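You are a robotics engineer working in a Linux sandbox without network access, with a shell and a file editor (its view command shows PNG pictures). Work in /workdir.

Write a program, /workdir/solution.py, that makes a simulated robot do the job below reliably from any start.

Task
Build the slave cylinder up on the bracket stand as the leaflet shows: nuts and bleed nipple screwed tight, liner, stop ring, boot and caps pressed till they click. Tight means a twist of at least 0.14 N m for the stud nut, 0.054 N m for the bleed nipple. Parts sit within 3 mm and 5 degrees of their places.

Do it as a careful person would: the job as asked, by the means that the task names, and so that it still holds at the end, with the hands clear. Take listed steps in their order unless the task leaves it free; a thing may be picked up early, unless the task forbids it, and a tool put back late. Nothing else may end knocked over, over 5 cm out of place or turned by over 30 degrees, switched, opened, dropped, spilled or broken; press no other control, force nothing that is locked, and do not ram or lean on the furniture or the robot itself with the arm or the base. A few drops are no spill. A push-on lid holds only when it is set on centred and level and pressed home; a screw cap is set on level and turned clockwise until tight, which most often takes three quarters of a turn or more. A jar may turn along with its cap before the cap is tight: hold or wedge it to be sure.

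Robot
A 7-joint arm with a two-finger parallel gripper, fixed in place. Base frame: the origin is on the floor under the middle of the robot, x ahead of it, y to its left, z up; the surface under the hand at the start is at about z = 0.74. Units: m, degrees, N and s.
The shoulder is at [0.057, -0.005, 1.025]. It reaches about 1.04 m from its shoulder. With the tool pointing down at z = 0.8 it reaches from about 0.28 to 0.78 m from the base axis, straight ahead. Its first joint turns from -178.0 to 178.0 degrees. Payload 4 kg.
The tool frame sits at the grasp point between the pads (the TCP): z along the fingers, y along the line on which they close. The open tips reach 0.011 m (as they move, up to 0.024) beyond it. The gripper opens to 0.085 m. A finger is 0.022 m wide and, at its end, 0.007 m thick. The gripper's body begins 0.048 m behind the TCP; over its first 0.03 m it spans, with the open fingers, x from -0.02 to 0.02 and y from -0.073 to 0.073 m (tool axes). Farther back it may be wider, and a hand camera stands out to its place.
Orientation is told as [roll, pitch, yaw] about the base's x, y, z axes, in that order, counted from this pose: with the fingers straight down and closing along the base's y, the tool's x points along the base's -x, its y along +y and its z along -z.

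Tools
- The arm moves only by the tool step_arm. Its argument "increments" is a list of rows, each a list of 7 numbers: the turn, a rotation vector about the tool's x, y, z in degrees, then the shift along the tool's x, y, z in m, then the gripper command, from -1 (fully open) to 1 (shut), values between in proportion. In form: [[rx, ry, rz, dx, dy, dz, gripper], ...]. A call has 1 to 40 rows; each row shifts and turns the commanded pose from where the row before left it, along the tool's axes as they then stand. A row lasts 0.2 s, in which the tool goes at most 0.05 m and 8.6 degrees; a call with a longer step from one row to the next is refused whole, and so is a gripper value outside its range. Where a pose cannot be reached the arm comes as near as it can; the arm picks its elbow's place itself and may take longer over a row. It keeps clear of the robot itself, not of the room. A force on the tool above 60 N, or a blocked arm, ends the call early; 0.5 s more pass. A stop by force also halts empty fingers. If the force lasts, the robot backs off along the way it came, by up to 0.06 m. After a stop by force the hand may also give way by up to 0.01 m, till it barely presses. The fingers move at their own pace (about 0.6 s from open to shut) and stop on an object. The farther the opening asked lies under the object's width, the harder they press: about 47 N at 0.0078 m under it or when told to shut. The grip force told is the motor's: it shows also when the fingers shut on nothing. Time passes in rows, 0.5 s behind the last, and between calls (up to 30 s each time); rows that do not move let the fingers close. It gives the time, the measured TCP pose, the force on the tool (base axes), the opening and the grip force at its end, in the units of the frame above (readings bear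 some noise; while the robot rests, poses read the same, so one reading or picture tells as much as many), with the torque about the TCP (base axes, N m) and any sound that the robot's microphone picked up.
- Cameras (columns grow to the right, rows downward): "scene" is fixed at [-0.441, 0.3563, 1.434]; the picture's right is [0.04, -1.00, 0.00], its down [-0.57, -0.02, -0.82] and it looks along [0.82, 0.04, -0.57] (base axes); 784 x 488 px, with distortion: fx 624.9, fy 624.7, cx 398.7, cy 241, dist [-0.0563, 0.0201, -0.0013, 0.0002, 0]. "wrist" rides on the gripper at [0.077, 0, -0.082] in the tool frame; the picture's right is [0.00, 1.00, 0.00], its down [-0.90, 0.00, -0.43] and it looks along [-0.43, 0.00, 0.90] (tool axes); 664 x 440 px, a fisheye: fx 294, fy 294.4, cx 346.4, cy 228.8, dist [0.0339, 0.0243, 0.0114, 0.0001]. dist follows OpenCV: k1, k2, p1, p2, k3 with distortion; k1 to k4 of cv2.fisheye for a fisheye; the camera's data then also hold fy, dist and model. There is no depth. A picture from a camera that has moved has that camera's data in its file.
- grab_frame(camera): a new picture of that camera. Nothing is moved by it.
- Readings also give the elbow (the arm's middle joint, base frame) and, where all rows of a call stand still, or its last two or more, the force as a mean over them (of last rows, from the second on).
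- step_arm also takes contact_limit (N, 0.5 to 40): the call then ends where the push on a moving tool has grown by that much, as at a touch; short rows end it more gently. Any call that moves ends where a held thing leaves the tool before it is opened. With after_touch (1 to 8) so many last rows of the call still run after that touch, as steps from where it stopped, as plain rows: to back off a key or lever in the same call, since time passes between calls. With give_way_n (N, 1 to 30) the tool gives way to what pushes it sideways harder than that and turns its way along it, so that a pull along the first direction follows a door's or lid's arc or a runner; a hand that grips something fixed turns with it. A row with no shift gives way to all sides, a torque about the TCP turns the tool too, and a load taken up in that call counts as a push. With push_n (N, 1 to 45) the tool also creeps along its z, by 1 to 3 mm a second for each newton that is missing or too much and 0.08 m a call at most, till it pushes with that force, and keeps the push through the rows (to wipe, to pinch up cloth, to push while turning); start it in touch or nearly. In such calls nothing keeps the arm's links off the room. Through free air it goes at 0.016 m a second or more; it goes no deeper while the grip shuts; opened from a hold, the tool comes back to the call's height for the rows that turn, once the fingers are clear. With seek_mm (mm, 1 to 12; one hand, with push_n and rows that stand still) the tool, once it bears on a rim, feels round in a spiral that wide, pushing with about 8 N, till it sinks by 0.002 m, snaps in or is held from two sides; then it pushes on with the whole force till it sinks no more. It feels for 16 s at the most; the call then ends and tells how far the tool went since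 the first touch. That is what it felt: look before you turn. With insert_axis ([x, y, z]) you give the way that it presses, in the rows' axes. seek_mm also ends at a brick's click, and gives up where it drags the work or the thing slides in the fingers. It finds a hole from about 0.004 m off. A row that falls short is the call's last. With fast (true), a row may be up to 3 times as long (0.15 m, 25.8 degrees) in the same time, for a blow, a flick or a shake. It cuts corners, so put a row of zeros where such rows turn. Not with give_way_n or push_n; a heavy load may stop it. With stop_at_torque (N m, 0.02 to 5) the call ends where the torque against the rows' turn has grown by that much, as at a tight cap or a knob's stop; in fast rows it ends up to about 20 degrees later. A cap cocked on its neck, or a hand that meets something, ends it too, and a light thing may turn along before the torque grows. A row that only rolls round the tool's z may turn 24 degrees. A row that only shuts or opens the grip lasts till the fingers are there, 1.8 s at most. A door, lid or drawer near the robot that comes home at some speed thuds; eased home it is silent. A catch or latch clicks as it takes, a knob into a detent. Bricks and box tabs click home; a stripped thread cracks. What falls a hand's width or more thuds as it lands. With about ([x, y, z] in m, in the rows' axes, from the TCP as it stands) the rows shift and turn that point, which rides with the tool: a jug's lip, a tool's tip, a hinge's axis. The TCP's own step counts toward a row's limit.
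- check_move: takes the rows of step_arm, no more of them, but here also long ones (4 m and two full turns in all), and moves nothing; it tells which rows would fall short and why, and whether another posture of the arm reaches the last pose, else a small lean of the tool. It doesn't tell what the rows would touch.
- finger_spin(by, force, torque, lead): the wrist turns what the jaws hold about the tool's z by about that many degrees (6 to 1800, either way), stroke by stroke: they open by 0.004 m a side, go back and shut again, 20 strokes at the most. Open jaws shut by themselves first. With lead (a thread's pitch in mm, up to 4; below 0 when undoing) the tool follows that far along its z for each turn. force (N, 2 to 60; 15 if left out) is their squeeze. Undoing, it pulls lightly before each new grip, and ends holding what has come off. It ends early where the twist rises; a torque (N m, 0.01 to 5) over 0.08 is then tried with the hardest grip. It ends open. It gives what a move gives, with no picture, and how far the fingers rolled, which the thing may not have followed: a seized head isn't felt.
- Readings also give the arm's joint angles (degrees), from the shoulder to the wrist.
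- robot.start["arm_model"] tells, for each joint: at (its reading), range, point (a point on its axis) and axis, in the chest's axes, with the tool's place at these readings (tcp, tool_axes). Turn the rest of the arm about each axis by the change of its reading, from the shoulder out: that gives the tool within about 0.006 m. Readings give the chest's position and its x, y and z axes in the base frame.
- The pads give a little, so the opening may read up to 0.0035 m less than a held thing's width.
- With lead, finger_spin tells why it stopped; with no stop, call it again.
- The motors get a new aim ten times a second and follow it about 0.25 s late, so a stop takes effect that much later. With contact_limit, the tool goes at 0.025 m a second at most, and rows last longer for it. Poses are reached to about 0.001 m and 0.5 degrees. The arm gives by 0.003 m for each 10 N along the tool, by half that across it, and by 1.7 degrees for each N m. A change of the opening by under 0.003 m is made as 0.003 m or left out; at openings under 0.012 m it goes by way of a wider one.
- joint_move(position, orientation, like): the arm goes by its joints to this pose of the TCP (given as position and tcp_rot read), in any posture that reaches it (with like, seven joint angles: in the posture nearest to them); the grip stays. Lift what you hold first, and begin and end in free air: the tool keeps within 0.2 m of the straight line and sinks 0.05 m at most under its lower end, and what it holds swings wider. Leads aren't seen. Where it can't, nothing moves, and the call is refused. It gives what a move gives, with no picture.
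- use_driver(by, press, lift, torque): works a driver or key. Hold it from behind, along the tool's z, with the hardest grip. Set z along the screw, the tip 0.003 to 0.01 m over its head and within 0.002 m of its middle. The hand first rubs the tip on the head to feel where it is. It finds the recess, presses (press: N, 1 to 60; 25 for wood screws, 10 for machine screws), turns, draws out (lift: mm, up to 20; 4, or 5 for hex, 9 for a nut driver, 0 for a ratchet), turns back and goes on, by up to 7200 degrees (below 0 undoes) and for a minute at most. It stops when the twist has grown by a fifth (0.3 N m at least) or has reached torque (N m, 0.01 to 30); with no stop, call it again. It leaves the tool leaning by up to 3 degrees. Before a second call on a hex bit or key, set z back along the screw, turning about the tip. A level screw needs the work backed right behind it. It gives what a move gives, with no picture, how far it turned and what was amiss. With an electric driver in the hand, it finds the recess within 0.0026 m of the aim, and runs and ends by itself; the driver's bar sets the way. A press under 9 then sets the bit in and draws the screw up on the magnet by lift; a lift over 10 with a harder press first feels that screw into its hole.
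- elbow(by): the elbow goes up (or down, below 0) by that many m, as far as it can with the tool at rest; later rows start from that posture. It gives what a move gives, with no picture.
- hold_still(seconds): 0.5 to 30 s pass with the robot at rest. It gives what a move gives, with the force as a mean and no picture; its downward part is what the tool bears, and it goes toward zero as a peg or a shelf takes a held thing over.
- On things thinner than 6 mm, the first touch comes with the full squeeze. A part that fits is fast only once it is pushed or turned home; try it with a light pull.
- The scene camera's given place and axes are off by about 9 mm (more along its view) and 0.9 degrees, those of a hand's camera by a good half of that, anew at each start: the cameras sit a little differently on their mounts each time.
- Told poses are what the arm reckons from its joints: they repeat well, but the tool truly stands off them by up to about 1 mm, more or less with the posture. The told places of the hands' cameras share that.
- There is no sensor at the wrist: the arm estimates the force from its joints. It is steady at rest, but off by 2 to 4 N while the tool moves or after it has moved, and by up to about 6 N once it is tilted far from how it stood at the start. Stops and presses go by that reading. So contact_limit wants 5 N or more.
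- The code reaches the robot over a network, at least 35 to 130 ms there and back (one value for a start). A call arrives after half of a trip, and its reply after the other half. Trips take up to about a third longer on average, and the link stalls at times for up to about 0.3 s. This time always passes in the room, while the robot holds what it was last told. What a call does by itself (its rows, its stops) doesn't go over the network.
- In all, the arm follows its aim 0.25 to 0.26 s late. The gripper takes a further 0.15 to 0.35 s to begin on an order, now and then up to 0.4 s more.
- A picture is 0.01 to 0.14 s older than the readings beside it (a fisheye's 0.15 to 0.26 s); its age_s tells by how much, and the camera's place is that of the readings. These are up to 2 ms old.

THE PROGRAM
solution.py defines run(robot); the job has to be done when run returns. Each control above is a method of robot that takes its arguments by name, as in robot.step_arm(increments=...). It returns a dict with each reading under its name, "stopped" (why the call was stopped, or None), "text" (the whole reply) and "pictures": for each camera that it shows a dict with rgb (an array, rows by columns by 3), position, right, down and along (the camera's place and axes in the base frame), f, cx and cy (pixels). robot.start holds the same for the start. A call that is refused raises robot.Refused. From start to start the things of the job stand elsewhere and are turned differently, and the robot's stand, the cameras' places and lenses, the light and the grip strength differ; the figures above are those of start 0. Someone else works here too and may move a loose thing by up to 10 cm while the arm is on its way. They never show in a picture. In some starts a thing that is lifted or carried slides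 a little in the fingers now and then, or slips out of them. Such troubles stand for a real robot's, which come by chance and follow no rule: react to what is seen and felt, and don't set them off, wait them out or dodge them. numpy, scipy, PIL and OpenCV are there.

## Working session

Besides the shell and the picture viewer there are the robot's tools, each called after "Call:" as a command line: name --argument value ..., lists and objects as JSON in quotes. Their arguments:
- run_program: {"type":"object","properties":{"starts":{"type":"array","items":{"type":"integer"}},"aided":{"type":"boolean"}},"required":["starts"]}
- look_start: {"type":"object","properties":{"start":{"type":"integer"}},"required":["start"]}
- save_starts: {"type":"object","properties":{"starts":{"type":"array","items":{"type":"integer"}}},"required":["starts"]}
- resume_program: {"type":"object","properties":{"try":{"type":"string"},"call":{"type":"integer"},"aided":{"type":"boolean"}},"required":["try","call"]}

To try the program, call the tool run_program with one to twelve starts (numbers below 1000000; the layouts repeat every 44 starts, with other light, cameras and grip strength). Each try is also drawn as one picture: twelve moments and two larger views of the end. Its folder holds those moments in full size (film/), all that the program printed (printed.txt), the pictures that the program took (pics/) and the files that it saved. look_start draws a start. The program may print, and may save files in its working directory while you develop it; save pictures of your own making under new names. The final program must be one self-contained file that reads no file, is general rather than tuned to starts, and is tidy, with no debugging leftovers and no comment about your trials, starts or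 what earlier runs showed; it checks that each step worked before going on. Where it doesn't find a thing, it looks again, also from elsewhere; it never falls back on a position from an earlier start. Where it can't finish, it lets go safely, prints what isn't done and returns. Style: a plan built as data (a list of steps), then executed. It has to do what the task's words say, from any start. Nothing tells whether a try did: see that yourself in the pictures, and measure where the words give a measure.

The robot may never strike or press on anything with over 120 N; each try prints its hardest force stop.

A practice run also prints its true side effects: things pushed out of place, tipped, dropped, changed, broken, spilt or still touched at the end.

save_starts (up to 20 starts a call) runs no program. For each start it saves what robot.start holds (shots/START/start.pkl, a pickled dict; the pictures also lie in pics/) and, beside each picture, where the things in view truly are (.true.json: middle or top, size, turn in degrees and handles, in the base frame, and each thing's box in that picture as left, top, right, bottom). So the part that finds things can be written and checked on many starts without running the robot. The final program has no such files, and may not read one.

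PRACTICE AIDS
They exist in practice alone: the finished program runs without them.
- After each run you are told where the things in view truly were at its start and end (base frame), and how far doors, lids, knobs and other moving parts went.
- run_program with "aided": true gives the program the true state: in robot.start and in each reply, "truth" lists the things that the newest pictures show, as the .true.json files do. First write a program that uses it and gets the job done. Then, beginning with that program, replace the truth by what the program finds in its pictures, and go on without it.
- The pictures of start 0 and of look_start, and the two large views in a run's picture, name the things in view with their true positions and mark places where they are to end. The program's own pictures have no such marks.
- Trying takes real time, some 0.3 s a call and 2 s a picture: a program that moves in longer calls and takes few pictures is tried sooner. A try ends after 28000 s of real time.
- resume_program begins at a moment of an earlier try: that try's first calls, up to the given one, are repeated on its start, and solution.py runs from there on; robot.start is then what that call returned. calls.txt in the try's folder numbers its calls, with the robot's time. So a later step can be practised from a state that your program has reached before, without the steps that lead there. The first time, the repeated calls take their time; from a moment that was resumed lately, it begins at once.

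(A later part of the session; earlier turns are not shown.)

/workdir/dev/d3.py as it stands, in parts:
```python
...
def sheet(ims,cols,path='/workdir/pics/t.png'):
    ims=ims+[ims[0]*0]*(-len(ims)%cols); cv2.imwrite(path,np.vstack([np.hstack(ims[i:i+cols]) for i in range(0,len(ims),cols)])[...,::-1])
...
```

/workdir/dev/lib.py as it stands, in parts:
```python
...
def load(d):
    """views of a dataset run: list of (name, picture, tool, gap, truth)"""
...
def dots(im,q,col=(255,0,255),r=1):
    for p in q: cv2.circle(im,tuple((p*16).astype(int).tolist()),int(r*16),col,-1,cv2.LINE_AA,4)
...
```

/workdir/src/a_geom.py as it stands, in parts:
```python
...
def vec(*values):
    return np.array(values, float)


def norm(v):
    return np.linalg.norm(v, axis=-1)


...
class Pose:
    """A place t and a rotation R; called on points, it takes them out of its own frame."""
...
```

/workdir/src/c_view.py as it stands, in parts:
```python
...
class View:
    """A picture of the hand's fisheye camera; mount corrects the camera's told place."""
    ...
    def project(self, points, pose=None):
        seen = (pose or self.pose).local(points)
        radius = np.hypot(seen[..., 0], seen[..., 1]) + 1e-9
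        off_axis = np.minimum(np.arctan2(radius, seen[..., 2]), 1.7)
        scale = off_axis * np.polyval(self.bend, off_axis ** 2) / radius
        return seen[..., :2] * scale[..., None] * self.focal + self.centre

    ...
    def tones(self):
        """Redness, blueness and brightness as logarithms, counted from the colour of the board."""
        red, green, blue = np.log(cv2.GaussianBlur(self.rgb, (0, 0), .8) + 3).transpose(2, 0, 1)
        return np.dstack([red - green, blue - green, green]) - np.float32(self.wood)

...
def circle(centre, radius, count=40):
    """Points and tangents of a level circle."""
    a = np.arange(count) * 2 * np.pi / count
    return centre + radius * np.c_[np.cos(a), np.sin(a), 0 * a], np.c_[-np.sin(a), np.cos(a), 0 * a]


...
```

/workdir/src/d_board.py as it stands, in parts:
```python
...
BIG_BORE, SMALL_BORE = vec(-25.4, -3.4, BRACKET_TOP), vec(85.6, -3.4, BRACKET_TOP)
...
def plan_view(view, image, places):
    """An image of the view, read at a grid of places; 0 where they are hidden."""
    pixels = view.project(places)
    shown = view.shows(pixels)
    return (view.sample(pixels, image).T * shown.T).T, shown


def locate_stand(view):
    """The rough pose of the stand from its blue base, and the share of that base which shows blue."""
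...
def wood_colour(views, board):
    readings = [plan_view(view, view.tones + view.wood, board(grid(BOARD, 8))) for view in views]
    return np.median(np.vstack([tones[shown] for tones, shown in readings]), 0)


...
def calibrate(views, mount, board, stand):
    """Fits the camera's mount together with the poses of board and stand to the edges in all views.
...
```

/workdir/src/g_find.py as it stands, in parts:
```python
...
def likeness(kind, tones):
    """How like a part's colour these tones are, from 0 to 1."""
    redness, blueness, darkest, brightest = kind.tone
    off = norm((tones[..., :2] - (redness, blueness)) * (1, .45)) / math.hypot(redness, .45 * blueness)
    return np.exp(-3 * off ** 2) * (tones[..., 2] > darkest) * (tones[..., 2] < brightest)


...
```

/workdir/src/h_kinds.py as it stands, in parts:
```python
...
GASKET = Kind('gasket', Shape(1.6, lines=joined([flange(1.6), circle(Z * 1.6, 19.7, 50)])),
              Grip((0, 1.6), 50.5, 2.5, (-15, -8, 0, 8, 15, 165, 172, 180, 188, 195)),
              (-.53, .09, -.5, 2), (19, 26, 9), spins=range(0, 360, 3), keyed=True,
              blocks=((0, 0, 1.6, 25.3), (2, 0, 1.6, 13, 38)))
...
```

Call:
run_program --starts '[100,101,102,103,104,105,106,107,108,109,110,111]' --aided false

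```text
start 100: the program ran to its end; ended at 1338 s after 518 calls; force stops 0; side effects: none; picture: runs/062_start100/film.png
truly, at the start (base frame, m): flange gasket middle [0.235, 0.592, 0.761], turned -45.0 degrees; cylinder barrel middle [0.241, 0.429, 0.793], turned -45.0 degrees; thick washer middle [0.156, 0.53, 0.761], turned -45.0 degrees; thick washer middle [0.191, 0.495, 0.761], turned -45.0 degrees; return spring middle [0.587, 0.198, 0.769], turned 167.0 degrees; cup seal middle [0.614, -0.01, 0.757], turned -51.0 degrees; cylinder piston middle [0.772, 0.184, 0.752], turned -42.0 degrees; clutch rod middle [0.707, 0.134, 0.789], turned -45.0 degrees; steel liner middle [0.045, 0.46, 0.76], turned -158.0 degrees; stud nut middle [0.117, 0.491, 0.763], turned -45.0 degrees; stud nut middle [0.152, 0.456, 0.763], turned -45.0 degrees; brass stop ring middle [0.728, 0.095, 0.756], turned -89.0 degrees; bleed nipple middle [0.462, 0.45, 0.758], turned -179.0 degrees; red dust cap middle [0.672, 0.153, 0.758], turned 69.0 degrees; rubber boot middle [0.664, 0.029, 0.77], turned -92.0 degrees; blue rod tip middle [0.669, 0.214, 0.76], turned -76.0 degrees
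truly, at the end (base frame, m): flange gasket middle [0.51, 0.26, 0.821], turned -46.0 degrees; cylinder barrel middle [0.512, 0.263, 0.81], turned -45.0 degrees; thick washer middle [0.537, 0.233, 0.83], turned 15.0 degrees; clutch rod middle [0.509, 0.263, 0.868], turned 149.0 degrees; steel liner middle [0.431, 0.342, 0.812], turned 61.0 degrees; stud nut middle [0.538, 0.233, 0.834], turned -110.0 degrees; stud nut middle [0.482, 0.29, 0.834], turned -111.0 degrees; bleed nipple middle [0.485, 0.239, 0.845], turned -163.0 degrees; red dust cap middle [0.485, 0.239, 0.856], turned 80.0 degrees; rubber boot middle [0.508, 0.262, 0.862], turned -42.0 degrees; blue rod tip middle [0.509, 0.263, 0.903], turned -58.0 degrees; bracket stand middle [0.469, 0.303, 0.797], turned -46.0 degrees; slave cylinder job board middle [0.4, 0.286, 0.758], turned -45.0 degrees; slave cylinder leaflet middle [0.62, 0.505, 0.873], turned -45.0 degrees; box spanner middle [0.127, 0.396, 0.812], turned -43.0 degrees
Mishap: the spring is no longer where it was.
The slave cylinder is built.

start 101: the program ran to its end; ended at 1514 s after 572 calls; force stops 0; side effects: none; picture: runs/062_start101/film.png
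truly, at the start (base frame, m): flange gasket middle [0.535, 0.303, 0.761], turned -90.0 degrees; cylinder barrel middle [0.295, 0.356, 0.793], turned -75.0 degrees; thick washer middle [0.435, 0.315, 0.761], turned -90.0 degrees; thick washer middle [0.435, 0.265, 0.761], turned -90.0 degrees; return spring middle [0.559, -0.3, 0.769], turned 151.0 degrees; cup seal middle [0.544, -0.457, 0.745], turned 100.0 degrees; cylinder piston middle [0.333, -0.411, 0.765], turned -14.0 degrees; clutch rod middle [0.545, -0.355, 0.789], turned -90.0 degrees; steel liner middle [0.559, 0.158, 0.76], turned 1.0 degrees; stud nut middle [0.38, 0.315, 0.763], turned -90.0 degrees; stud nut middle [0.38, 0.265, 0.763], turned -90.0 degrees; brass stop ring middle [0.325, -0.357, 0.756], turned -46.0 degrees; bleed nipple middle [0.416, -0.249, 0.758], turned -136.0 degrees; red dust cap middle [0.488, -0.429, 0.758], turned -164.0 degrees; rubber boot middle [0.43, -0.426, 0.77], turned -23.0 degrees; blue rod tip middle [0.409, -0.325, 0.76], turned -77.0 degrees
truly, at the end (base frame, m): cylinder barrel middle [0.501, -0.088, 0.81], turned -90.0 degrees; thick washer middle [0.496, -0.128, 0.83], turned -104.0 degrees; clutch rod middle [0.497, -0.086, 0.868], turned -112.0 degrees; steel liner middle [0.497, 0.025, 0.812], turned -22.0 degrees; stud nut middle [0.497, -0.128, 0.834], turned -154.0 degrees; stud nut middle [0.497, -0.048, 0.834], turned -163.0 degrees; bleed nipple middle [0.464, -0.086, 0.845], turned 104.0 degrees; red dust cap middle [0.464, -0.086, 0.856], turned -79.0 degrees; rubber boot middle [0.497, -0.086, 0.862], turned -19.0 degrees; blue rod tip middle [0.497, -0.086, 0.903], turned -102.0 degrees; bracket stand middle [0.497, -0.03, 0.797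], turned -90.0 degrees; slave cylinder job board middle [0.435, -0.03, 0.758], turned -90.0 degrees; slave cylinder leaflet middle [0.725, -0.12, 0.873], turned -88.0 degrees; box spanner middle [0.32, 0.24, 0.812], turned -90.0 degrees
Mishap: a move was stopped: stopped in row 2: the held thing left the tool; the commanded pose is now the measured one.
Mishap: a move was stopped: stopped in row 2: the held thing left the tool; the commanded pose is now the measured one.
The slave cylinder is built.

start 102: the program ran to its end; ended at 1326 s after 526 calls; force stops 0; side effects: none; picture: runs/062_start102/film.png
truly, at the start (base frame, m): flange gasket middle [0.535, 0.303, 0.761], turned -90.0 degrees; cylinder barrel middle [0.423, 0.183, 0.793], turned -90.0 degrees; thick washer middle [0.435, 0.315, 0.761], turned -90.0 degrees; thick washer middle [0.435, 0.265, 0.761], turned -90.0 degrees; return spring middle [0.367, -0.323, 0.769], turned 37.0 degrees; cup seal middle [0.623, -0.33, 0.745], turned -153.0 degrees; cylinder piston middle [0.591, -0.389, 0.765], turned -115.0 degrees; clutch rod middle [0.545, -0.355, 0.789], turned -90.0 degrees; steel liner middle [0.53, 0.185, 0.76], turned -90.0 degrees; stud nut middle [0.38, 0.315, 0.763], turned -90.0 degrees; stud nut middle [0.38, 0.265, 0.763], turned -90.0 degrees; brass stop ring middle [0.444, -0.336, 0.756], turned -25.0 degrees; bleed nipple middle [0.397, -0.4, 0.758], turned -48.0 degrees; red dust cap middle [0.539, -0.381, 0.758], turned 159.0 degrees; rubber boot middle [0.335, -0.411, 0.77], turned -113.0 degrees; blue rod tip middle [0.443, -0.439, 0.748], turned 163.0 degrees
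truly, at the end (base frame, m): flange gasket middle [0.496, -0.088, 0.821], turned -91.0 degrees; cylinder barrel middle [0.5, -0.088, 0.81], turned -90.0 degrees; thick washer middle [0.496, -0.128, 0.83], turned -71.0 degrees; thick washer middle [0.496, -0.048, 0.83], turned -13.0 degrees; clutch rod middle [0.498, -0.086, 0.868], turned -105.0 degrees; steel liner middle [0.497, 0.025, 0.812], turned -115.0 degrees; stud nut middle [0.497, -0.128, 0.834], turned -161.0 degrees; stud nut middle [0.497, -0.048, 0.834], turned -161.0 degrees; bleed nipple middle [0.464, -0.086, 0.845], turned 164.0 degrees; red dust cap middle [0.464, -0.086, 0.856], turned -177.0 degrees; rubber boot middle [0.497, -0.086, 0.862], turned -105.0 degrees; blue rod tip middle [0.498, -0.086, 0.903], turned 179.0 degrees; bracket stand middle [0.497, -0.03, 0.797], turned -90.0 degrees; slave cylinder job board middle [0.435, -0.03, 0.758], turned -90.0 degrees; slave cylinder leaflet middle [0.714, 0.078, 0.873], turned -91.0 degrees; box spanner middle [0.32, 0.24, 0.812], turned -90.0 degrees
The slave cylinder is built.

start 103: the program ran to its end; ended at 1725 s after 667 calls; force stops 0; side effects: none; picture: runs/062_start103/film.png
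truly, at the start (base frame, m): flange gasket middle [0.306, 0.592, 0.761], turned -45.0 degrees; cylinder barrel middle [0.311, 0.429, 0.793], turned -45.0 degrees; thick washer middle [0.226, 0.53, 0.761], turned -45.0 degrees; thick washer middle [0.262, 0.495, 0.761], turned -45.0 degrees; return spring middle [0.808, 0.023, 0.751], turned -137.0 degrees; cup seal middle [0.653, 0.037, 0.757], turned -105.0 degrees; cylinder piston middle [0.676, -0.004, 0.765], turned -146.0 degrees; clutch rod middle [0.778, 0.134, 0.789], turned -45.0 degrees; steel liner middle [0.406, 0.499, 0.76], turned 57.0 degrees; stud nut middle [0.187, 0.491, 0.763], turned -45.0 degrees; stud nut middle [0.223, 0.456, 0.763], turned -45.0 degrees; brass stop ring middle [0.622, -0.033, 0.756], turned -28.0 degrees; bleed nipple middle [0.725, 0.209, 0.758], turned -169.0 degrees; red dust cap middle [0.624, 0.139, 0.758], turned -143.0 degrees; rubber boot middle [0.749, 0.098, 0.77], turned -18.0 degrees; blue rod tip middle [0.874, 0.076, 0.749], turned 8.0 degrees
truly, at the end (base frame, m): flange gasket middle [0.555, 0.289, 0.821], turned -45.0 degrees; cylinder barrel middle [0.558, 0.291, 0.81], turned -45.0 degrees; thick washer middle [0.584, 0.261, 0.83], turned -112.0 degrees; thick washer middle [0.526, 0.318, 0.83], turned -17.0 degrees; clutch rod middle [0.555, 0.291, 0.868], turned -112.0 degrees; steel liner middle [0.475, 0.369, 0.812], turned -13.0 degrees; stud nut middle [0.583, 0.261, 0.834], turned -118.0 degrees; stud nut middle [0.527, 0.317, 0.834], turned -116.0 degrees; bleed nipple middle [0.531, 0.267, 0.845], turned 124.0 degrees; red dust cap middle [0.531, 0.267, 0.856], turned -123.0 degrees; rubber boot middle [0.554, 0.29, 0.862], turned 13.0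 degrees; blue rod tip middle [0.555, 0.291, 0.903], turned -90.0 degrees; bracket stand middle [0.514, 0.33, 0.797], turned -45.0 degrees; slave cylinder job board middle [0.47, 0.286, 0.758], turned -45.0 degrees; slave cylinder leaflet middle [0.755, 0.446, 0.873], turned -50.0 degrees; box spanner middle [0.198, 0.396, 0.812], turned -44.0 degrees
Mishap: the barrel does not go in.
Mishap: a move was stopped: the held thing left the tool; the commanded pose is now the measured one.
Mishap: a move was stopped: stopped in row 3: the held thing left the tool; the commanded pose is now the measured one.
Mishap: there is no clear way.
Mishap: the blue tip is no longer where it was.
Mishap: the blue tip is no longer where it was.
The slave cylinder is built.

start 104: the program ran to its end; ended at 1242 s after 497 calls; force stops 0; side effects: none; picture: runs/062_start104/film.png
truly, at the start (base frame, m): flange gasket middle [0.164, 0.663, 0.761], turned -45.0 degrees; cylinder barrel middle [0.17, 0.5, 0.793], turned -45.0 degrees; thick washer middle [0.085, 0.601, 0.761], turned -45.0 degrees; thick washer middle [0.12, 0.566, 0.761], turned -45.0 degrees; return spring middle [0.514, 0.176, 0.769], turned 54.0 degrees; cup seal middle [0.499, 0.047, 0.757], turned -51.0 degrees; cylinder piston middle [0.675, 0.182, 0.765], turned -159.0 degrees; clutch rod middle [0.636, 0.205, 0.789], turned -45.0 degrees; steel liner middle [0.244, 0.576, 0.76], turned -45.0 degrees; stud nut middle [0.046, 0.562, 0.763], turned -45.0 degrees; stud nut middle [0.081, 0.527, 0.763], turned -45.0 degrees; brass stop ring middle [0.623, 0.275, 0.756], turned 41.0 degrees; bleed nipple middle [0.259, 0.259, 0.758], turned -41.0 degrees; rubber boot middle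 [0.491, 0.269, 0.77], turned -115.0 degrees; blue rod tip middle [0.537, 0.326, 0.76], turned 91.0 degrees; bracket stand middle [0.373, 0.401, 0.797], turned -45.0 degrees
truly, at the end (base frame, m): cylinder barrel middle [0.416, 0.363, 0.81], turned -45.0 degrees; thick washer middle [0.441, 0.332, 0.83], turned -110.0 degrees; clutch rod middle [0.413, 0.362, 0.868], turned -17.0 degrees; steel liner middle [0.334, 0.44, 0.812], turned -121.0 degrees; stud nut middle [0.442, 0.332, 0.834], turned -109.0 degrees; stud nut middle [0.386, 0.388, 0.834], turned 71.0 degrees; bleed nipple middle [0.389, 0.339, 0.845], turned 106.0 degrees; red dust cap middle [0.389, 0.339, 0.856], turned -112.0 degrees; rubber boot middle [0.413, 0.362, 0.862], turned -65.0 degrees; blue rod tip middle [0.413, 0.362, 0.903], turned 111.0 degrees; bracket stand middle [0.373, 0.401, 0.797], turned -45.0 degrees; slave cylinder job board middle [0.329, 0.357, 0.758], turned -45.0 degrees; slave cylinder leaflet middle [0.533, 0.603, 0.873], turned -52.0 degrees; box spanner middle [0.057, 0.467, 0.812], turned -44.0 degrees
The slave cylinder is built.

start 105: the program ran to its end; ended at 1633 s after 622 calls; force stops 0; side effects: none; picture: runs/062_start105/film.png
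truly, at the start (base frame, m): flange gasket middle [0.635, 0.353, 0.761], turned -90.0 degrees; cylinder barrel middle [0.645, 0.24, 0.793], turned 179.0 degrees; thick washer middle [0.535, 0.365, 0.761], turned -90.0 degrees; thick washer middle [0.535, 0.315, 0.761], turned -90.0 degrees; return spring middle [0.634, -0.418, 0.752], turned -14.0 degrees; cup seal middle [0.549, -0.202, 0.757], turned -123.0 degrees; cylinder piston middle [0.722, -0.361, 0.752], turned -89.0 degrees; clutch rod middle [0.645, -0.305, 0.789], turned -90.0 degrees; steel liner middle [0.402, 0.428, 0.756], turned -121.0 degrees; stud nut middle [0.48, 0.365, 0.763], turned -90.0 degrees; stud nut middle [0.48, 0.315, 0.763], turned -90.0 degrees; brass stop ring middle [0.7, -0.276, 0.753], turned 68.0 degrees; bleed nipple middle [0.584, -0.315, 0.758], turned 18.0 degrees; red dust cap middle [0.449, -0.253, 0.758], turned -173.0 degrees; rubber boot middle [0.441, -0.305, 0.77], turned 68.0 degrees; blue rod tip middle [0.577, -0.138, 0.76], turned 56.0 degrees
truly, at the end (base frame, m): cylinder barrel middle [0.6, -0.038, 0.81], turned -91.0 degrees; thick washer middle [0.596, -0.078, 0.83], turned -89.0 degrees; clutch rod middle [0.597, -0.036, 0.868], turned 101.0 degrees; steel liner middle [0.597, 0.075, 0.812], turned 59.0 degrees; stud nut middle [0.597, -0.078, 0.834], turned -160.0 degrees; stud nut middle [0.597, 0.002, 0.834], turned 18.0 degrees; bleed nipple middle [0.564, -0.036, 0.845], turned -67.0 degrees; red dust cap middle [0.564, -0.036, 0.856], turned 33.0 degrees; rubber boot middle [0.597, -0.036, 0.862], turned 75.0 degrees; blue rod tip middle [0.597, -0.036, 0.903], turned 26.0 degrees; bracket stand middle [0.597, 0.02, 0.797], turned -90.0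 degrees; slave cylinder job board middle [0.535, 0.02, 0.758], turned -90.0 degrees; slave cylinder leaflet middle [0.861, 0.041, 0.873], turned -91.0 degrees; box spanner middle [0.42, 0.29, 0.812], turned -88.0 degrees
Mishap: a move was stopped: stopped in row 2: the held thing left the tool; the commanded pose is now the measured one.
Mishap: a move was stopped: the held thing left the tool; the commanded pose is now the measured one.
Mishap: a move was stopped: stopped in row 1: the held thing left the tool; the commanded pose is now the measured one.
Mishap: the blue tip is not gripped.
The slave cylinder is built.

start 106: the program ran to its end; ended at 1061 s after 349 calls; force stops 1, the hardest at 60 N; side effects: none; picture: runs/062_start106/film.png
truly, at the start (base frame, m): flange gasket middle [0.535, 0.403, 0.761], turned -90.0 degrees; cylinder barrel middle [0.423, 0.283, 0.793], turned -90.0 degrees; thick washer middle [0.435, 0.415, 0.761], turned -90.0 degrees; thick washer middle [0.435, 0.365, 0.761], turned -90.0 degrees; return spring middle [0.511, -0.114, 0.769], turned -177.0 degrees; cup seal middle [0.47, -0.313, 0.757], turned -150.0 degrees; cylinder piston middle [0.619, -0.169, 0.752], turned 89.0 degrees; clutch rod middle [0.545, -0.255, 0.789], turned -90.0 degrees; steel liner middle [0.53, 0.285, 0.76], turned -90.0 degrees; stud nut middle [0.38, 0.415, 0.763], turned -90.0 degrees; stud nut middle [0.38, 0.365, 0.763], turned -90.0 degrees; brass stop ring middle [0.481, -0.242, 0.756], turned 119.0 degrees; bleed nipple middle [0.59, -0.247, 0.758], turned 0.0 degrees; red dust cap middle [0.584, -0.109, 0.758], turned -147.0 degrees; rubber boot middle [0.547, -0.323, 0.77], turned -119.0 degrees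; blue rod tip middle [0.589, -0.074, 0.76], turned -112.0 degrees
truly, at the end (base frame, m): flange gasket middle [0.496, 0.012, 0.821], turned -90.0 degrees; cylinder barrel middle [0.423, 0.283, 0.793], turned -90.0 degrees; thick washer middle [0.435, 0.415, 0.761], turned -90.0 degrees; thick washer middle [0.435, 0.365, 0.761], turned -90.0 degrees; return spring middle [0.511, -0.114, 0.769], turned -177.0 degrees; cup seal middle [0.47, -0.313, 0.757], turned -150.0 degrees; cylinder piston middle [0.619, -0.169, 0.752], turned 89.0 degrees; clutch rod middle [0.545, -0.255, 0.789], turned -90.0 degrees; steel liner middle [0.53, 0.285, 0.76], turned -90.0 degrees; stud nut middle [0.38, 0.415, 0.763], turned -90.0 degrees; stud nut middle [0.38, 0.365, 0.763], turned -90.0 degrees; brass stop ring middle [0.481, -0.242, 0.756], turned 119.0 degrees; bleed nipple middle [0.59, -0.247, 0.758], turned 0.0 degrees; red dust cap middle [0.584, -0.109, 0.758], turned -147.0 degrees; rubber boot middle [0.547, -0.323, 0.77], turned -119.0 degrees; blue rod tip middle [0.589, -0.074, 0.76], turned -112.0 degrees
Mishap: a move was stopped: stopped in row 2: the held thing left the tool; the commanded pose is now the measured one.
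Mishap: the gasket is not seen on its seat.
Mishap: the gasket slipped out.
Mishap: the gasket slipped out.
Mishap: the gasket is not gripped.
Mishap: the gasket is not gripped.
Mishap: the gasket is not gripped.
Mishap: the gasket is not gripped.
Stopped: the gasket could not be fitted.
Not fitted: gasket, liner, barrel, washer, washer, nut, nut, spring, cup seal, piston, stop ring, bleed nipple, red cap, rod, boot, blue tip

start 107: the program ran to its end; ended at 1354 s after 521 calls; force stops 0; side effects: none; picture: runs/062_start107/film.png
truly, at the start (base frame, m): flange gasket middle [0.27, 0.628, 0.761], turned -45.0 degrees; cylinder barrel middle [0.276, 0.464, 0.793], turned -45.0 degrees; thick washer middle [0.191, 0.566, 0.761], turned -45.0 degrees; thick washer middle [0.226, 0.53, 0.761], turned -45.0 degrees; return spring middle [0.768, 0.117, 0.769], turned -151.0 degrees; cup seal middle [0.614, 0.157, 0.757], turned -97.0 degrees; cylinder piston middle [0.689, -0.033, 0.752], turned -135.0 degrees; clutch rod middle [0.742, 0.17, 0.789], turned -45.0 degrees; steel liner middle [0.35, 0.541, 0.76], turned -45.0 degrees; stud nut middle [0.152, 0.527, 0.763], turned -45.0 degrees; stud nut middle [0.187, 0.491, 0.763], turned -45.0 degrees; brass stop ring middle [0.728, 0.225, 0.756], turned 147.0 degrees; bleed nipple middle [0.552, 0.039, 0.758], turned -114.0 degrees; red dust cap middle [0.729, 0.132, 0.758], turned 74.0 degrees; rubber boot middle [0.701, 0.055, 0.77], turned -162.0 degrees; blue rod tip middle [0.66, 0.216, 0.76], turned -88.0 degrees
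truly, at the end (base frame, m): flange gasket middle [0.521, 0.325, 0.821], turned -45.0 degrees; cylinder barrel middle [0.523, 0.328, 0.81], turned -45.0 degrees; thick washer middle [0.549, 0.297, 0.83], turned -115.0 degrees; thick washer middle [0.492, 0.353, 0.83], turned -114.0 degrees; clutch rod middle [0.519, 0.327, 0.868], turned 48.0 degrees; steel liner middle [0.44, 0.405, 0.812], turned -113.0 degrees; stud nut middle [0.548, 0.297, 0.834], turned -116.0 degrees; stud nut middle [0.492, 0.353, 0.834], turned -117.0 degrees; bleed nipple middle [0.496, 0.303, 0.845], turned 139.0 degrees; red dust cap middle [0.496, 0.303, 0.856], turned 3.0 degrees; rubber boot middle [0.519, 0.326, 0.862], turned -112.0 degrees; blue rod tip middle [0.519, 0.327, 0.903], turned -69.0 degrees; bracket stand middle [0.479, 0.366, 0.797], turned -45.0 degrees; slave cylinder job board middle [0.435, 0.322, 0.758], turned -45.0 degrees; slave cylinder leaflet middle [0.693, 0.503, 0.873], turned -40.0 degrees; box spanner middle [0.163, 0.432, 0.812], turned -45.0 degrees
Mishap: a move was stopped: the held thing left the tool; the commanded pose is now the measured one.
The slave cylinder is built.

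start 108: the program ran to its end; ended at 1162 s after 478 calls; force stops 0; side effects: none; picture: runs/062_start108/film.png
truly, at the start (base frame, m): flange gasket middle [0.164, 0.663, 0.761], turned -45.0 degrees; cylinder barrel middle [0.17, 0.5, 0.793], turned -45.0 degrees; thick washer middle [0.085, 0.601, 0.761], turned -45.0 degrees; thick washer middle [0.12, 0.566, 0.761], turned -45.0 degrees; return spring middle [0.502, 0.305, 0.769], turned -124.0 degrees; cup seal middle [0.66, 0.152, 0.757], turned 7.0 degrees; cylinder piston middle [0.477, 0.269, 0.765], turned -48.0 degrees; clutch rod middle [0.636, 0.205, 0.789], turned -45.0 degrees; steel liner middle [0.244, 0.576, 0.76], turned -45.0 degrees; stud nut middle [0.046, 0.562, 0.763], turned -45.0 degrees; stud nut middle [0.081, 0.527, 0.763], turned -45.0 degrees; brass stop ring middle [0.452, 0.069, 0.756], turned -111.0 degrees; bleed nipple middle [0.561, 0.06, 0.758], turned -177.0 degrees; red dust cap middle [0.699, 0.167, 0.758], turned -56.0 degrees; rubber boot middle [0.554, 0.257, 0.77], turned -122.0 degrees; blue rod tip middle [0.48, 0.192, 0.76], turned -47.0 degrees
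truly, at the end (base frame, m): flange gasket middle [0.414, 0.359, 0.821], turned -45.0 degrees; cylinder barrel middle [0.417, 0.362, 0.81], turned -45.0 degrees; thick washer middle [0.442, 0.331, 0.83], turned -112.0 degrees; thick washer middle [0.386, 0.388, 0.83], turned -115.0 degrees; clutch rod middle [0.413, 0.362, 0.868], turned -20.0 degrees; steel liner middle [0.334, 0.44, 0.812], turned -114.0 degrees; stud nut middle [0.442, 0.331, 0.834], turned -116.0 degrees; stud nut middle [0.386, 0.388, 0.834], turned 64.0 degrees; bleed nipple middle [0.39, 0.338, 0.845], turned 104.0 degrees; red dust cap middle [0.39, 0.338, 0.856], turned -37.0 degrees; rubber boot middle [0.413, 0.361, 0.862], turned -75.0 degrees; blue rod tip middle [0.413, 0.362, 0.903], turned -26.0 degrees; bracket stand middle [0.373, 0.401, 0.797], turned -45.0 degrees; slave cylinder job board middle [0.329, 0.357, 0.758], turned -45.0 degrees; slave cylinder leaflet middle [0.538, 0.582, 0.873], turned -44.0 degrees; box spanner middle [0.057, 0.467, 0.812], turned -45.0 degrees
The slave cylinder is built.

start 109: the program ran to its end; ended at 1292 s after 496 calls; force stops 0; side effects: none; picture: runs/062_start109/film.png
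truly, at the start (base frame, m): flange gasket middle [0.235, 0.592, 0.761], turned -45.0 degrees; cylinder barrel middle [0.241, 0.429, 0.793], turned -45.0 degrees; thick washer middle [0.156, 0.53, 0.761], turned -45.0 degrees; thick washer middle [0.191, 0.495, 0.761], turned -45.0 degrees; return spring middle [0.769, 0.125, 0.769], turned -87.0 degrees; cup seal middle [0.652, 0.066, 0.757], turned -67.0 degrees; cylinder piston middle [0.744, 0.163, 0.765], turned -118.0 degrees; clutch rod middle [0.707, 0.134, 0.789], turned -45.0 degrees; steel liner middle [0.346, 0.506, 0.76], turned -118.0 degrees; stud nut middle [0.117, 0.491, 0.763], turned -45.0 degrees; stud nut middle [0.152, 0.456, 0.763], turned -45.0 degrees; brass stop ring middle [0.646, -0.001, 0.756], turned -109.0 degrees; bleed nipple middle [0.32, 0.204, 0.758], turned -35.0 degrees; rubber boot middle [0.636, 0.151, 0.77], turned -5.0 degrees; blue rod tip middle [0.642, 0.25, 0.76], turned -11.0 degrees; bracket stand middle [0.443, 0.33, 0.797], turned -45.0 degrees
truly, at the end (base frame, m): flange gasket middle [0.485, 0.289, 0.821], turned -45.0 degrees; cylinder barrel middle [0.486, 0.292, 0.81], turned -45.0 degrees; thick washer middle [0.512, 0.261, 0.83], turned -115.0 degrees; thick washer middle [0.456, 0.318, 0.83], turned -109.0 degrees; clutch rod middle [0.483, 0.291, 0.868], turned -53.0 degrees; steel liner middle [0.404, 0.369, 0.812], turned -98.0 degrees; stud nut middle [0.513, 0.261, 0.834], turned -116.0 degrees; stud nut middle [0.456, 0.317, 0.834], turned -119.0 degrees; bleed nipple middle [0.459, 0.268, 0.845], turned 139.0 degrees; red dust cap middle [0.459, 0.268, 0.856], turned -133.0 degrees; rubber boot middle [0.483, 0.291, 0.862], turned 45.0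 degrees; blue rod tip middle [0.483, 0.291, 0.903], turned 10.0 degrees; bracket stand middle [0.443, 0.33, 0.797], turned -45.0 degrees; slave cylinder job board middle [0.399, 0.286, 0.758], turned -45.0 degrees; slave cylinder leaflet middle [0.553, 0.545, 0.873], turned -46.0 degrees; box spanner middle [0.127, 0.396, 0.812], turned -45.0 degrees
The slave cylinder is built.

start 110: the program ran to its end; ended at 1644 s after 639 calls; force stops 0; side effects: none; picture: runs/062_start110/film.png
truly, at the start (base frame, m): flange gasket middle [0.199, 0.699, 0.761], turned -45.0 degrees; cylinder barrel middle [0.205, 0.535, 0.793], turned -45.0 degrees; thick washer middle [0.12, 0.636, 0.761], turned -45.0 degrees; thick washer middle [0.156, 0.601, 0.761], turned -45.0 degrees; return spring middle [0.581, 0.257, 0.769], turned 100.0 degrees; cup seal middle [0.705, 0.295, 0.752], turned -43.0 degrees; cylinder piston middle [0.728, 0.216, 0.765], turned -96.0 degrees; clutch rod middle [0.672, 0.24, 0.789], turned -45.0 degrees; steel liner middle [0.292, 0.613, 0.76], turned 131.0 degrees; stud nut middle [0.081, 0.598, 0.763], turned -45.0 degrees; stud nut middle [0.117, 0.562, 0.763], turned -45.0 degrees; brass stop ring middle [0.626, 0.108, 0.756], turned -97.0 degrees; bleed nipple middle [0.61, 0.22, 0.758], turned -157.0 degrees; red dust cap middle [0.47, 0.17, 0.758], turned 147.0 degrees; rubber boot middle [0.519, 0.086, 0.77], turned -165.0 degrees; blue rod tip middle [0.661, 0.2, 0.76], turned 146.0 degrees
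truly, at the end (base frame, m): flange gasket middle [0.449, 0.396, 0.821], turned -45.0 degrees; cylinder barrel middle [0.452, 0.399, 0.81], turned -45.0 degrees; thick washer middle [0.478, 0.368, 0.83], turned -111.0 degrees; thick washer middle [0.421, 0.424, 0.83], turned -112.0 degrees; clutch rod middle [0.449, 0.398, 0.868], turned -85.0 degrees; steel liner middle [0.369, 0.476, 0.812], turned 61.0 degrees; stud nut middle [0.478, 0.367, 0.834], turned -118.0 degrees; stud nut middle [0.421, 0.424, 0.834], turned 61.0 degrees; bleed nipple middle [0.425, 0.374, 0.845], turned 112.0 degrees; red dust cap middle [0.425, 0.374, 0.856], turned 166.0 degrees; rubber boot middle [0.448, 0.398, 0.862], turned -113.0 degrees; blue rod tip middle [0.449, 0.398, 0.903], turned 166.0 degrees; bracket stand middle [0.408, 0.437, 0.797], turned -45.0 degrees; slave cylinder job board middle [0.364, 0.393, 0.758], turned -45.0 degrees; slave cylinder leaflet middle [0.586, 0.621, 0.873], turned -50.0 degrees; box spanner middle [0.092, 0.502, 0.812], turned -45.0 degrees
Mishap: a move was stopped: stopped in row 4: the held thing left the tool; the commanded pose is now the measured one.
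Mishap: a move was stopped: stopped in row 4: the held thing left the tool; the commanded pose is now the measured one.
Mishap: the barrel does not go in.
Mishap: a move was stopped: the held thing left the tool; the commanded pose is now the measured one.
Mishap: the rod has slid in the fingers.
Mishap: a move was stopped: stopped in row 2: the held thing left the tool; the commanded pose is now the measured one.
The slave cylinder is built.

start 111: the program ran to its end; ended at 1682 s after 661 calls; force stops 0; side effects: none; picture: runs/062_start111/film.png
truly, at the start (base frame, m): flange gasket middle [0.27, 0.628, 0.761], turned -45.0 degrees; cylinder barrel middle [0.276, 0.464, 0.793], turned -45.0 degrees; thick washer middle [0.191, 0.566, 0.761], turned -45.0 degrees; thick washer middle [0.226, 0.53, 0.761], turned -45.0 degrees; return spring middle [0.647, 0.071, 0.769], turned -116.0 degrees; cup seal middle [0.72, 0.068, 0.757], turned -120.0 degrees; cylinder piston middle [0.744, 0.272, 0.752], turned 136.0 degrees; clutch rod middle [0.742, 0.17, 0.789], turned -45.0 degrees; steel liner middle [0.35, 0.541, 0.76], turned -45.0 degrees; stud nut middle [0.152, 0.527, 0.763], turned -45.0 degrees; stud nut middle [0.187, 0.491, 0.763], turned -45.0 degrees; brass stop ring middle [0.824, 0.154, 0.756], turned 147.0 degrees; bleed nipple middle [0.761, 0.114, 0.758], turned -10.0 degrees; red dust cap middle [0.754, 0.194, 0.758], turned 115.0 degrees; rubber boot middle [0.672, 0.172, 0.77], turned 80.0 degrees; blue rod tip middle [0.619, 0.006, 0.76], turned 171.0 degrees
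truly, at the end (base frame, m): flange gasket middle [0.52, 0.324, 0.821], turned -45.0 degrees; cylinder barrel middle [0.521, 0.326, 0.81], turned -45.0 degrees; thick washer middle [0.547, 0.296, 0.83], turned -66.0 degrees; clutch rod middle [0.517, 0.325, 0.868], turned -20.0 degrees; steel liner middle [0.439, 0.404, 0.812], turned -115.0 degrees; stud nut middle [0.547, 0.296, 0.834], turned -117.0 degrees; stud nut middle [0.491, 0.352, 0.834], turned 65.0 degrees; bleed nipple middle [0.494, 0.302, 0.845], turned -9.0 degrees; red dust cap middle [0.494, 0.302, 0.856], turned -39.0 degrees; rubber boot middle [0.518, 0.325, 0.862], turned 127.0 degrees; blue rod tip middle [0.517, 0.325, 0.903], turned -169.0 degrees; bracket stand middle [0.478, 0.365, 0.797], turned -45.0 degrees; slave cylinder job board middle [0.435, 0.322, 0.758], turned -45.0 degrees; slave cylinder leaflet middle [0.642, 0.543, 0.873], turned -52.0 degrees; box spanner middle [0.162, 0.431, 0.812], turned -45.0 degrees
Mishap: the liner does not click.
Mishap: a move was stopped: stopped in row 3: the held thing left the tool; the commanded pose is now the measured one.
Mishap: the rod has slid in the fingers.
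Mishap: a move was stopped: stopped in row 4: the held thing left the tool; the commanded pose is now the measured one.
The slave cylinder is built.
```

View /workdir/runs/062_start106/film.png

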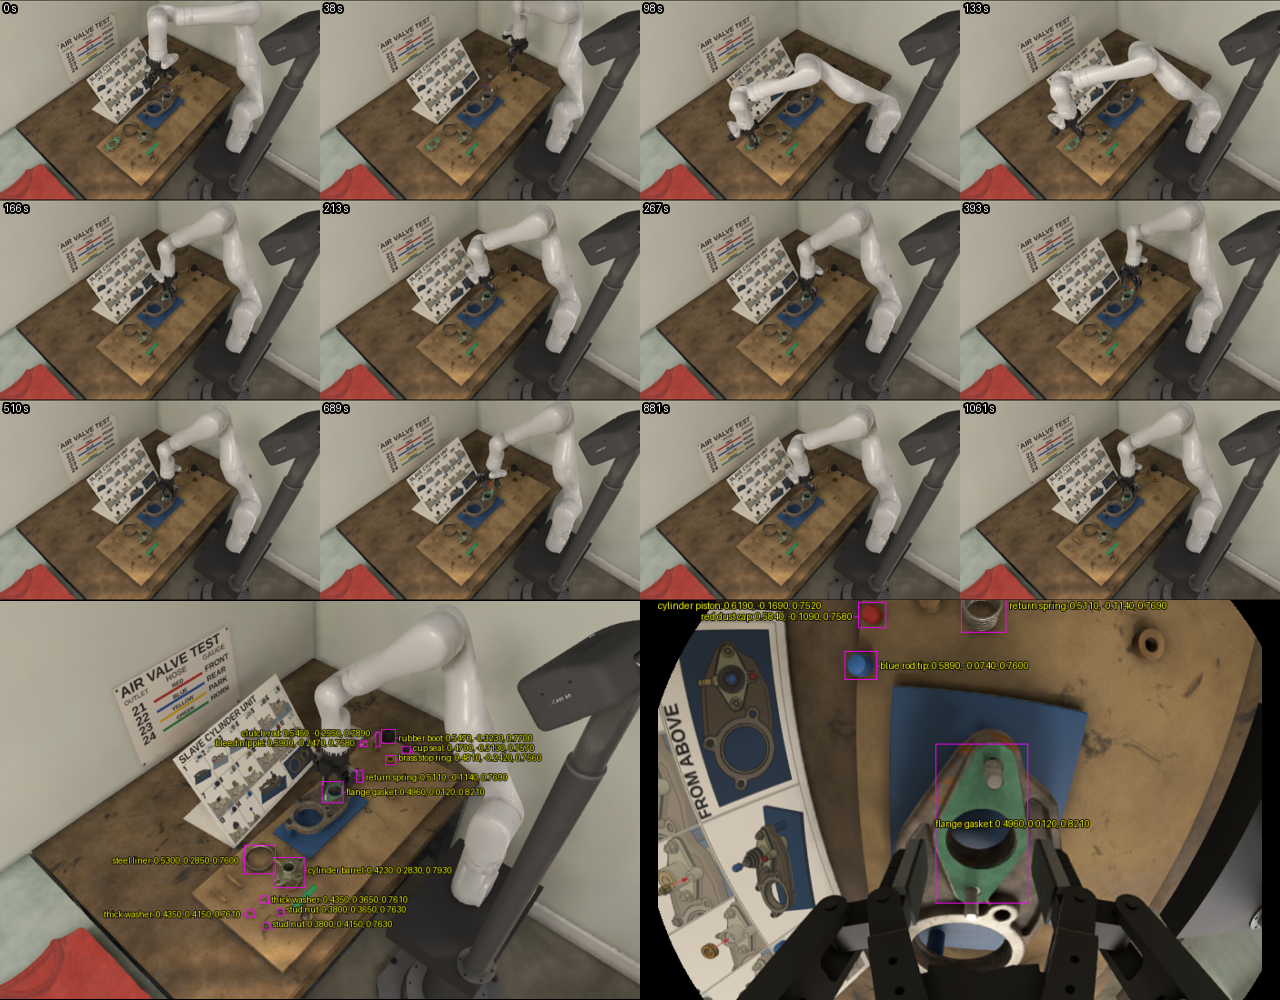

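```bash
cd /workdir; cp solution.py /workdir/dev/solution_062.py; ls runs/062_start106/pics | grep png | tr '\n' ' '; sed -n 20,110p runs/062_start106/calls.txt | awk '{printf "%s:%s:%s ",$1,$2,substr($4,1,4)}'; cat runs/062_start106/pics/029_wrist.json | head -40
```

```text
000_scene.png 000_wrist.png 004_wrist.png 008_wrist.png 012_wrist.png 015_wrist.png 019_wrist.png 023_wrist.png 027_wrist.png 031_wrist.png 035_wrist.png 048_wrist.png 052_wrist.png 056_wrist.png 060_wrist.png 062_wrist.png 071_wrist.png 079_wrist.png 084_wrist.png 088_wrist.png 100_wrist.png 105_wrist.png 109_wrist.png 111_wrist.png 117_wrist.png 122_wrist.png 137_wrist.png 142_wrist.png 146_wrist.png 151_wrist.png 154_wrist.png 157_wrist.png 160_wrist.png 164_wrist.png 175_wrist.png 179_wrist.png 182_wrist.png 185_wrist.png 188_wrist.png 191_wrist.png 195_wrist.png 197_wrist.png 212_wrist.png 217_wrist.png 221_wrist.png 225_wrist.png 229_wrist.png 232_wrist.png 235_wrist.png 239_wrist.png 250_wrist.png 254_wrist.png 259_wrist.png 262_wrist.png 265_wrist.png 268_wrist.png 272_wrist.png 284_wrist.png 288_wrist.png 293_wrist.png 306_wrist.png 311_wrist.png 315_wrist.png 317_wrist.png 321_wrist.png 325_wrist.png 339_wrist.png 343_wrist.png 347_wrist.png 349_wrist.png 353_wrist.png 358_wrist.png 369_wrist.png 373_wrist.png 377_wrist.png 381_wrist.png 386_wrist.png 389_wrist.png 20:49.6:step 21:49.6:grab 22:84.0:join 23:85.4:step 24:85.5:grab 25:97.5:join 26:99.3:step 27:99.4:grab 28:100.3:step 29:103.2:step 30:104.8:step 31:106.6:step 32:107.5:step 33:108.7:step 34:109.4:step 35:118.5:join 36:120.5:step 37:120.6:grab 38:125.8:join 39:127.2:step 40:127.3:grab 41:132.5:join 42:133.9:step 43:133.9:grab 44:138.7:join 45:140.1:step 46:140.1:grab 47:143.4:step 48:143.4:grab 49:144.3:step 50:147.3:step 51:148.7:step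 52:150.4:step 53:151.7:step 54:154.4:join 55:155.5:step 56:155.6:grab 57:157.1:step 58:163.7:step 59:164.8:step 60:165.6:step 61:167.4:step 62:167.5:grab 63:168.3:step 64:177.1:join 65:178.4:step 66:178.5:grab 67:179.5:step 68:183.8:join 69:185.2:step 70:185.2:grab 71:186.0:step 72:187.0:step 73:187.8:step 74:193.1:join 75:194.8:step 76:198.4:step 77:199.9:step 78:201.3:step 79:203.1:step 80:203.1:grab 81:204.0:step 82:212.8:join 83:214.2:step 84:214.2:grab 85:215.2:step 86:220.7:join 87:222.0:step 88:222.1:grab 89:223.7:step 90:223.8:grab 91:225.3:step 92:235.9:join 93:237.2:step 94:237.3:grab 95:246.2:step 96:248.8:join 97:250.5:step 98:250.6:grab 99:251.5:step 100:254.3:step 101:255.6:step 102:257.0:step 103:258.1:step 104:259.3:step 105:260.1:step 106:262.0:join 107:263.7:step 108:267.3:step 109:268.6:step 110:270.0:step cat: runs/062_start106/pics/029_wrist.json: No such file or directory
```

```bash
cd /workdir/dev; cat ../runs/062_start106/pics/071_wrist.json | tr -d ' \n'; echo; cat > clean.py <<'E'
# views from a clean run's pics (no hook)
from d3 import *
def raw(run):
    out=[]
    for f in sorted(glob.glob(f'/workdir/runs/{run}/pics/*_wrist.json')):
        p=json.load(open(f)); p['rgb']=cv2.imread(f[:-4]+'png')[...,::-1]; p['no']=f.split('/')[-1][:-11]; out.append(p)
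    return out
def mkview(p,mount=Pose(),gap=85):
    R=vec(p['right'],p['down'],p['along']).T
    M=vec((0,1,0),(-.9,0,-.43),(-.43,0,.9)).T; u,_,vt=np.linalg.svd(R@np.linalg.inv(M)); Rt=u@vt
    return View(p,Pose(vec(*p['position'])*1000-Rt@vec(77,0,-82),Rt),gap,mount)
def setup(run):
    P=raw(run); V=[mkview(p) for p in P[1:8]]
    stand,_=locate_stand(V[0]); mount,board,stand=calibrate(V,Pose(),None,stand); wood=wood_colour(V,board)
    def get(p,gap=85):
        v=mkview(p,mount,gap); v.board,v.wood=board,wood; return v
    return P,get,board,stand,wood
E
cat > /tmp/a.py <<'E'
import sys; sys.path.insert(0,'/workdir/dev')
from clean import *
P,get,board,stand,wood=setup('062_start106'); print(wood)
top=stand(SMALL_BORE+Z*1.6); ims=[]
for p in P[14:26]:
    v=get(p); tones,shown=plan_view(v,v.tones,circle(top,22.5)[0][None])
    print(p['no'],round(norm(v.pose.t-top)),shown.sum(),likeness(GASKET,tones)[shown].mean().round(2),np.median(tones[shown],0))
    im=v.rgb.astype(np.uint8).copy(); dots(im,v.project(circle(top,22.5)[0]),(255,0,255),.6); cv2.putText(im,p['no'],(5,15),0,.5,(255,255,0),1); ims.append(im)
sheet(ims[:6],3)
E
python /tmp/a.py
```

```text
{"position":[0.5163,0.0893,0.9611],"right":[0.9667,-0.256,0.002],"down":[-0.232,-0.8724,0.4303],"along":[-0.1084,-0.4164,-0.9027],"f":294.0,"cx":346.4,"cy":228.8,"fy":294.4,"dist":[0.0339,0.0243,0.0114,0.0001],"model":"fisheye","age_s":0.224}
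[ 0.03 -0.3   5.48]
062 473 0 nan [nan nan nan]
071 166 40 0.24 [ 0.04  0.12 -0.24]
079 154 40 0.42 [-0.24  0.12  0.07]
084 154 40 0.36 [-0.19  0.16  0.07]
088 154 40 0.49 [-0.27  0.09  0.07]
100 155 40 0.33 [-0.18  0.17  0.07]
105 155 40 0.4 [-0.25  0.1   0.07]
109 155 40 0.4 [-0.22  0.13  0.07]
111 161 40 0.35 [-0.21  0.15  0.07]
117 154 40 0.43 [-0.25  0.1   0.07]
122 149 40 0.3 [-0.16  0.19  0.07]
137 154 40 0.42 [-0.23  0.13  0.07]/tmp/a.py:7: RuntimeWarning: Mean of empty slice.
  print(p['no'],round(norm(v.pose.t-top)),shown.sum(),likeness(GASKET,tones)[shown].mean().round(2),np.median(tones[shown],0))
numpy/_core/_methods.py:144: RuntimeWarning: invalid value encountered in scalar divide
  ret = ret.dtype.type(ret / rcount)
numpy/_core/fromnumeric.py:3860: RuntimeWarning: Mean of empty slice.
  return _methods._mean(a, axis=axis, dtype=dtype,
numpy/_core/_methods.py:136: RuntimeWarning: invalid value encountered in divide
  ret = um.true_divide(
```

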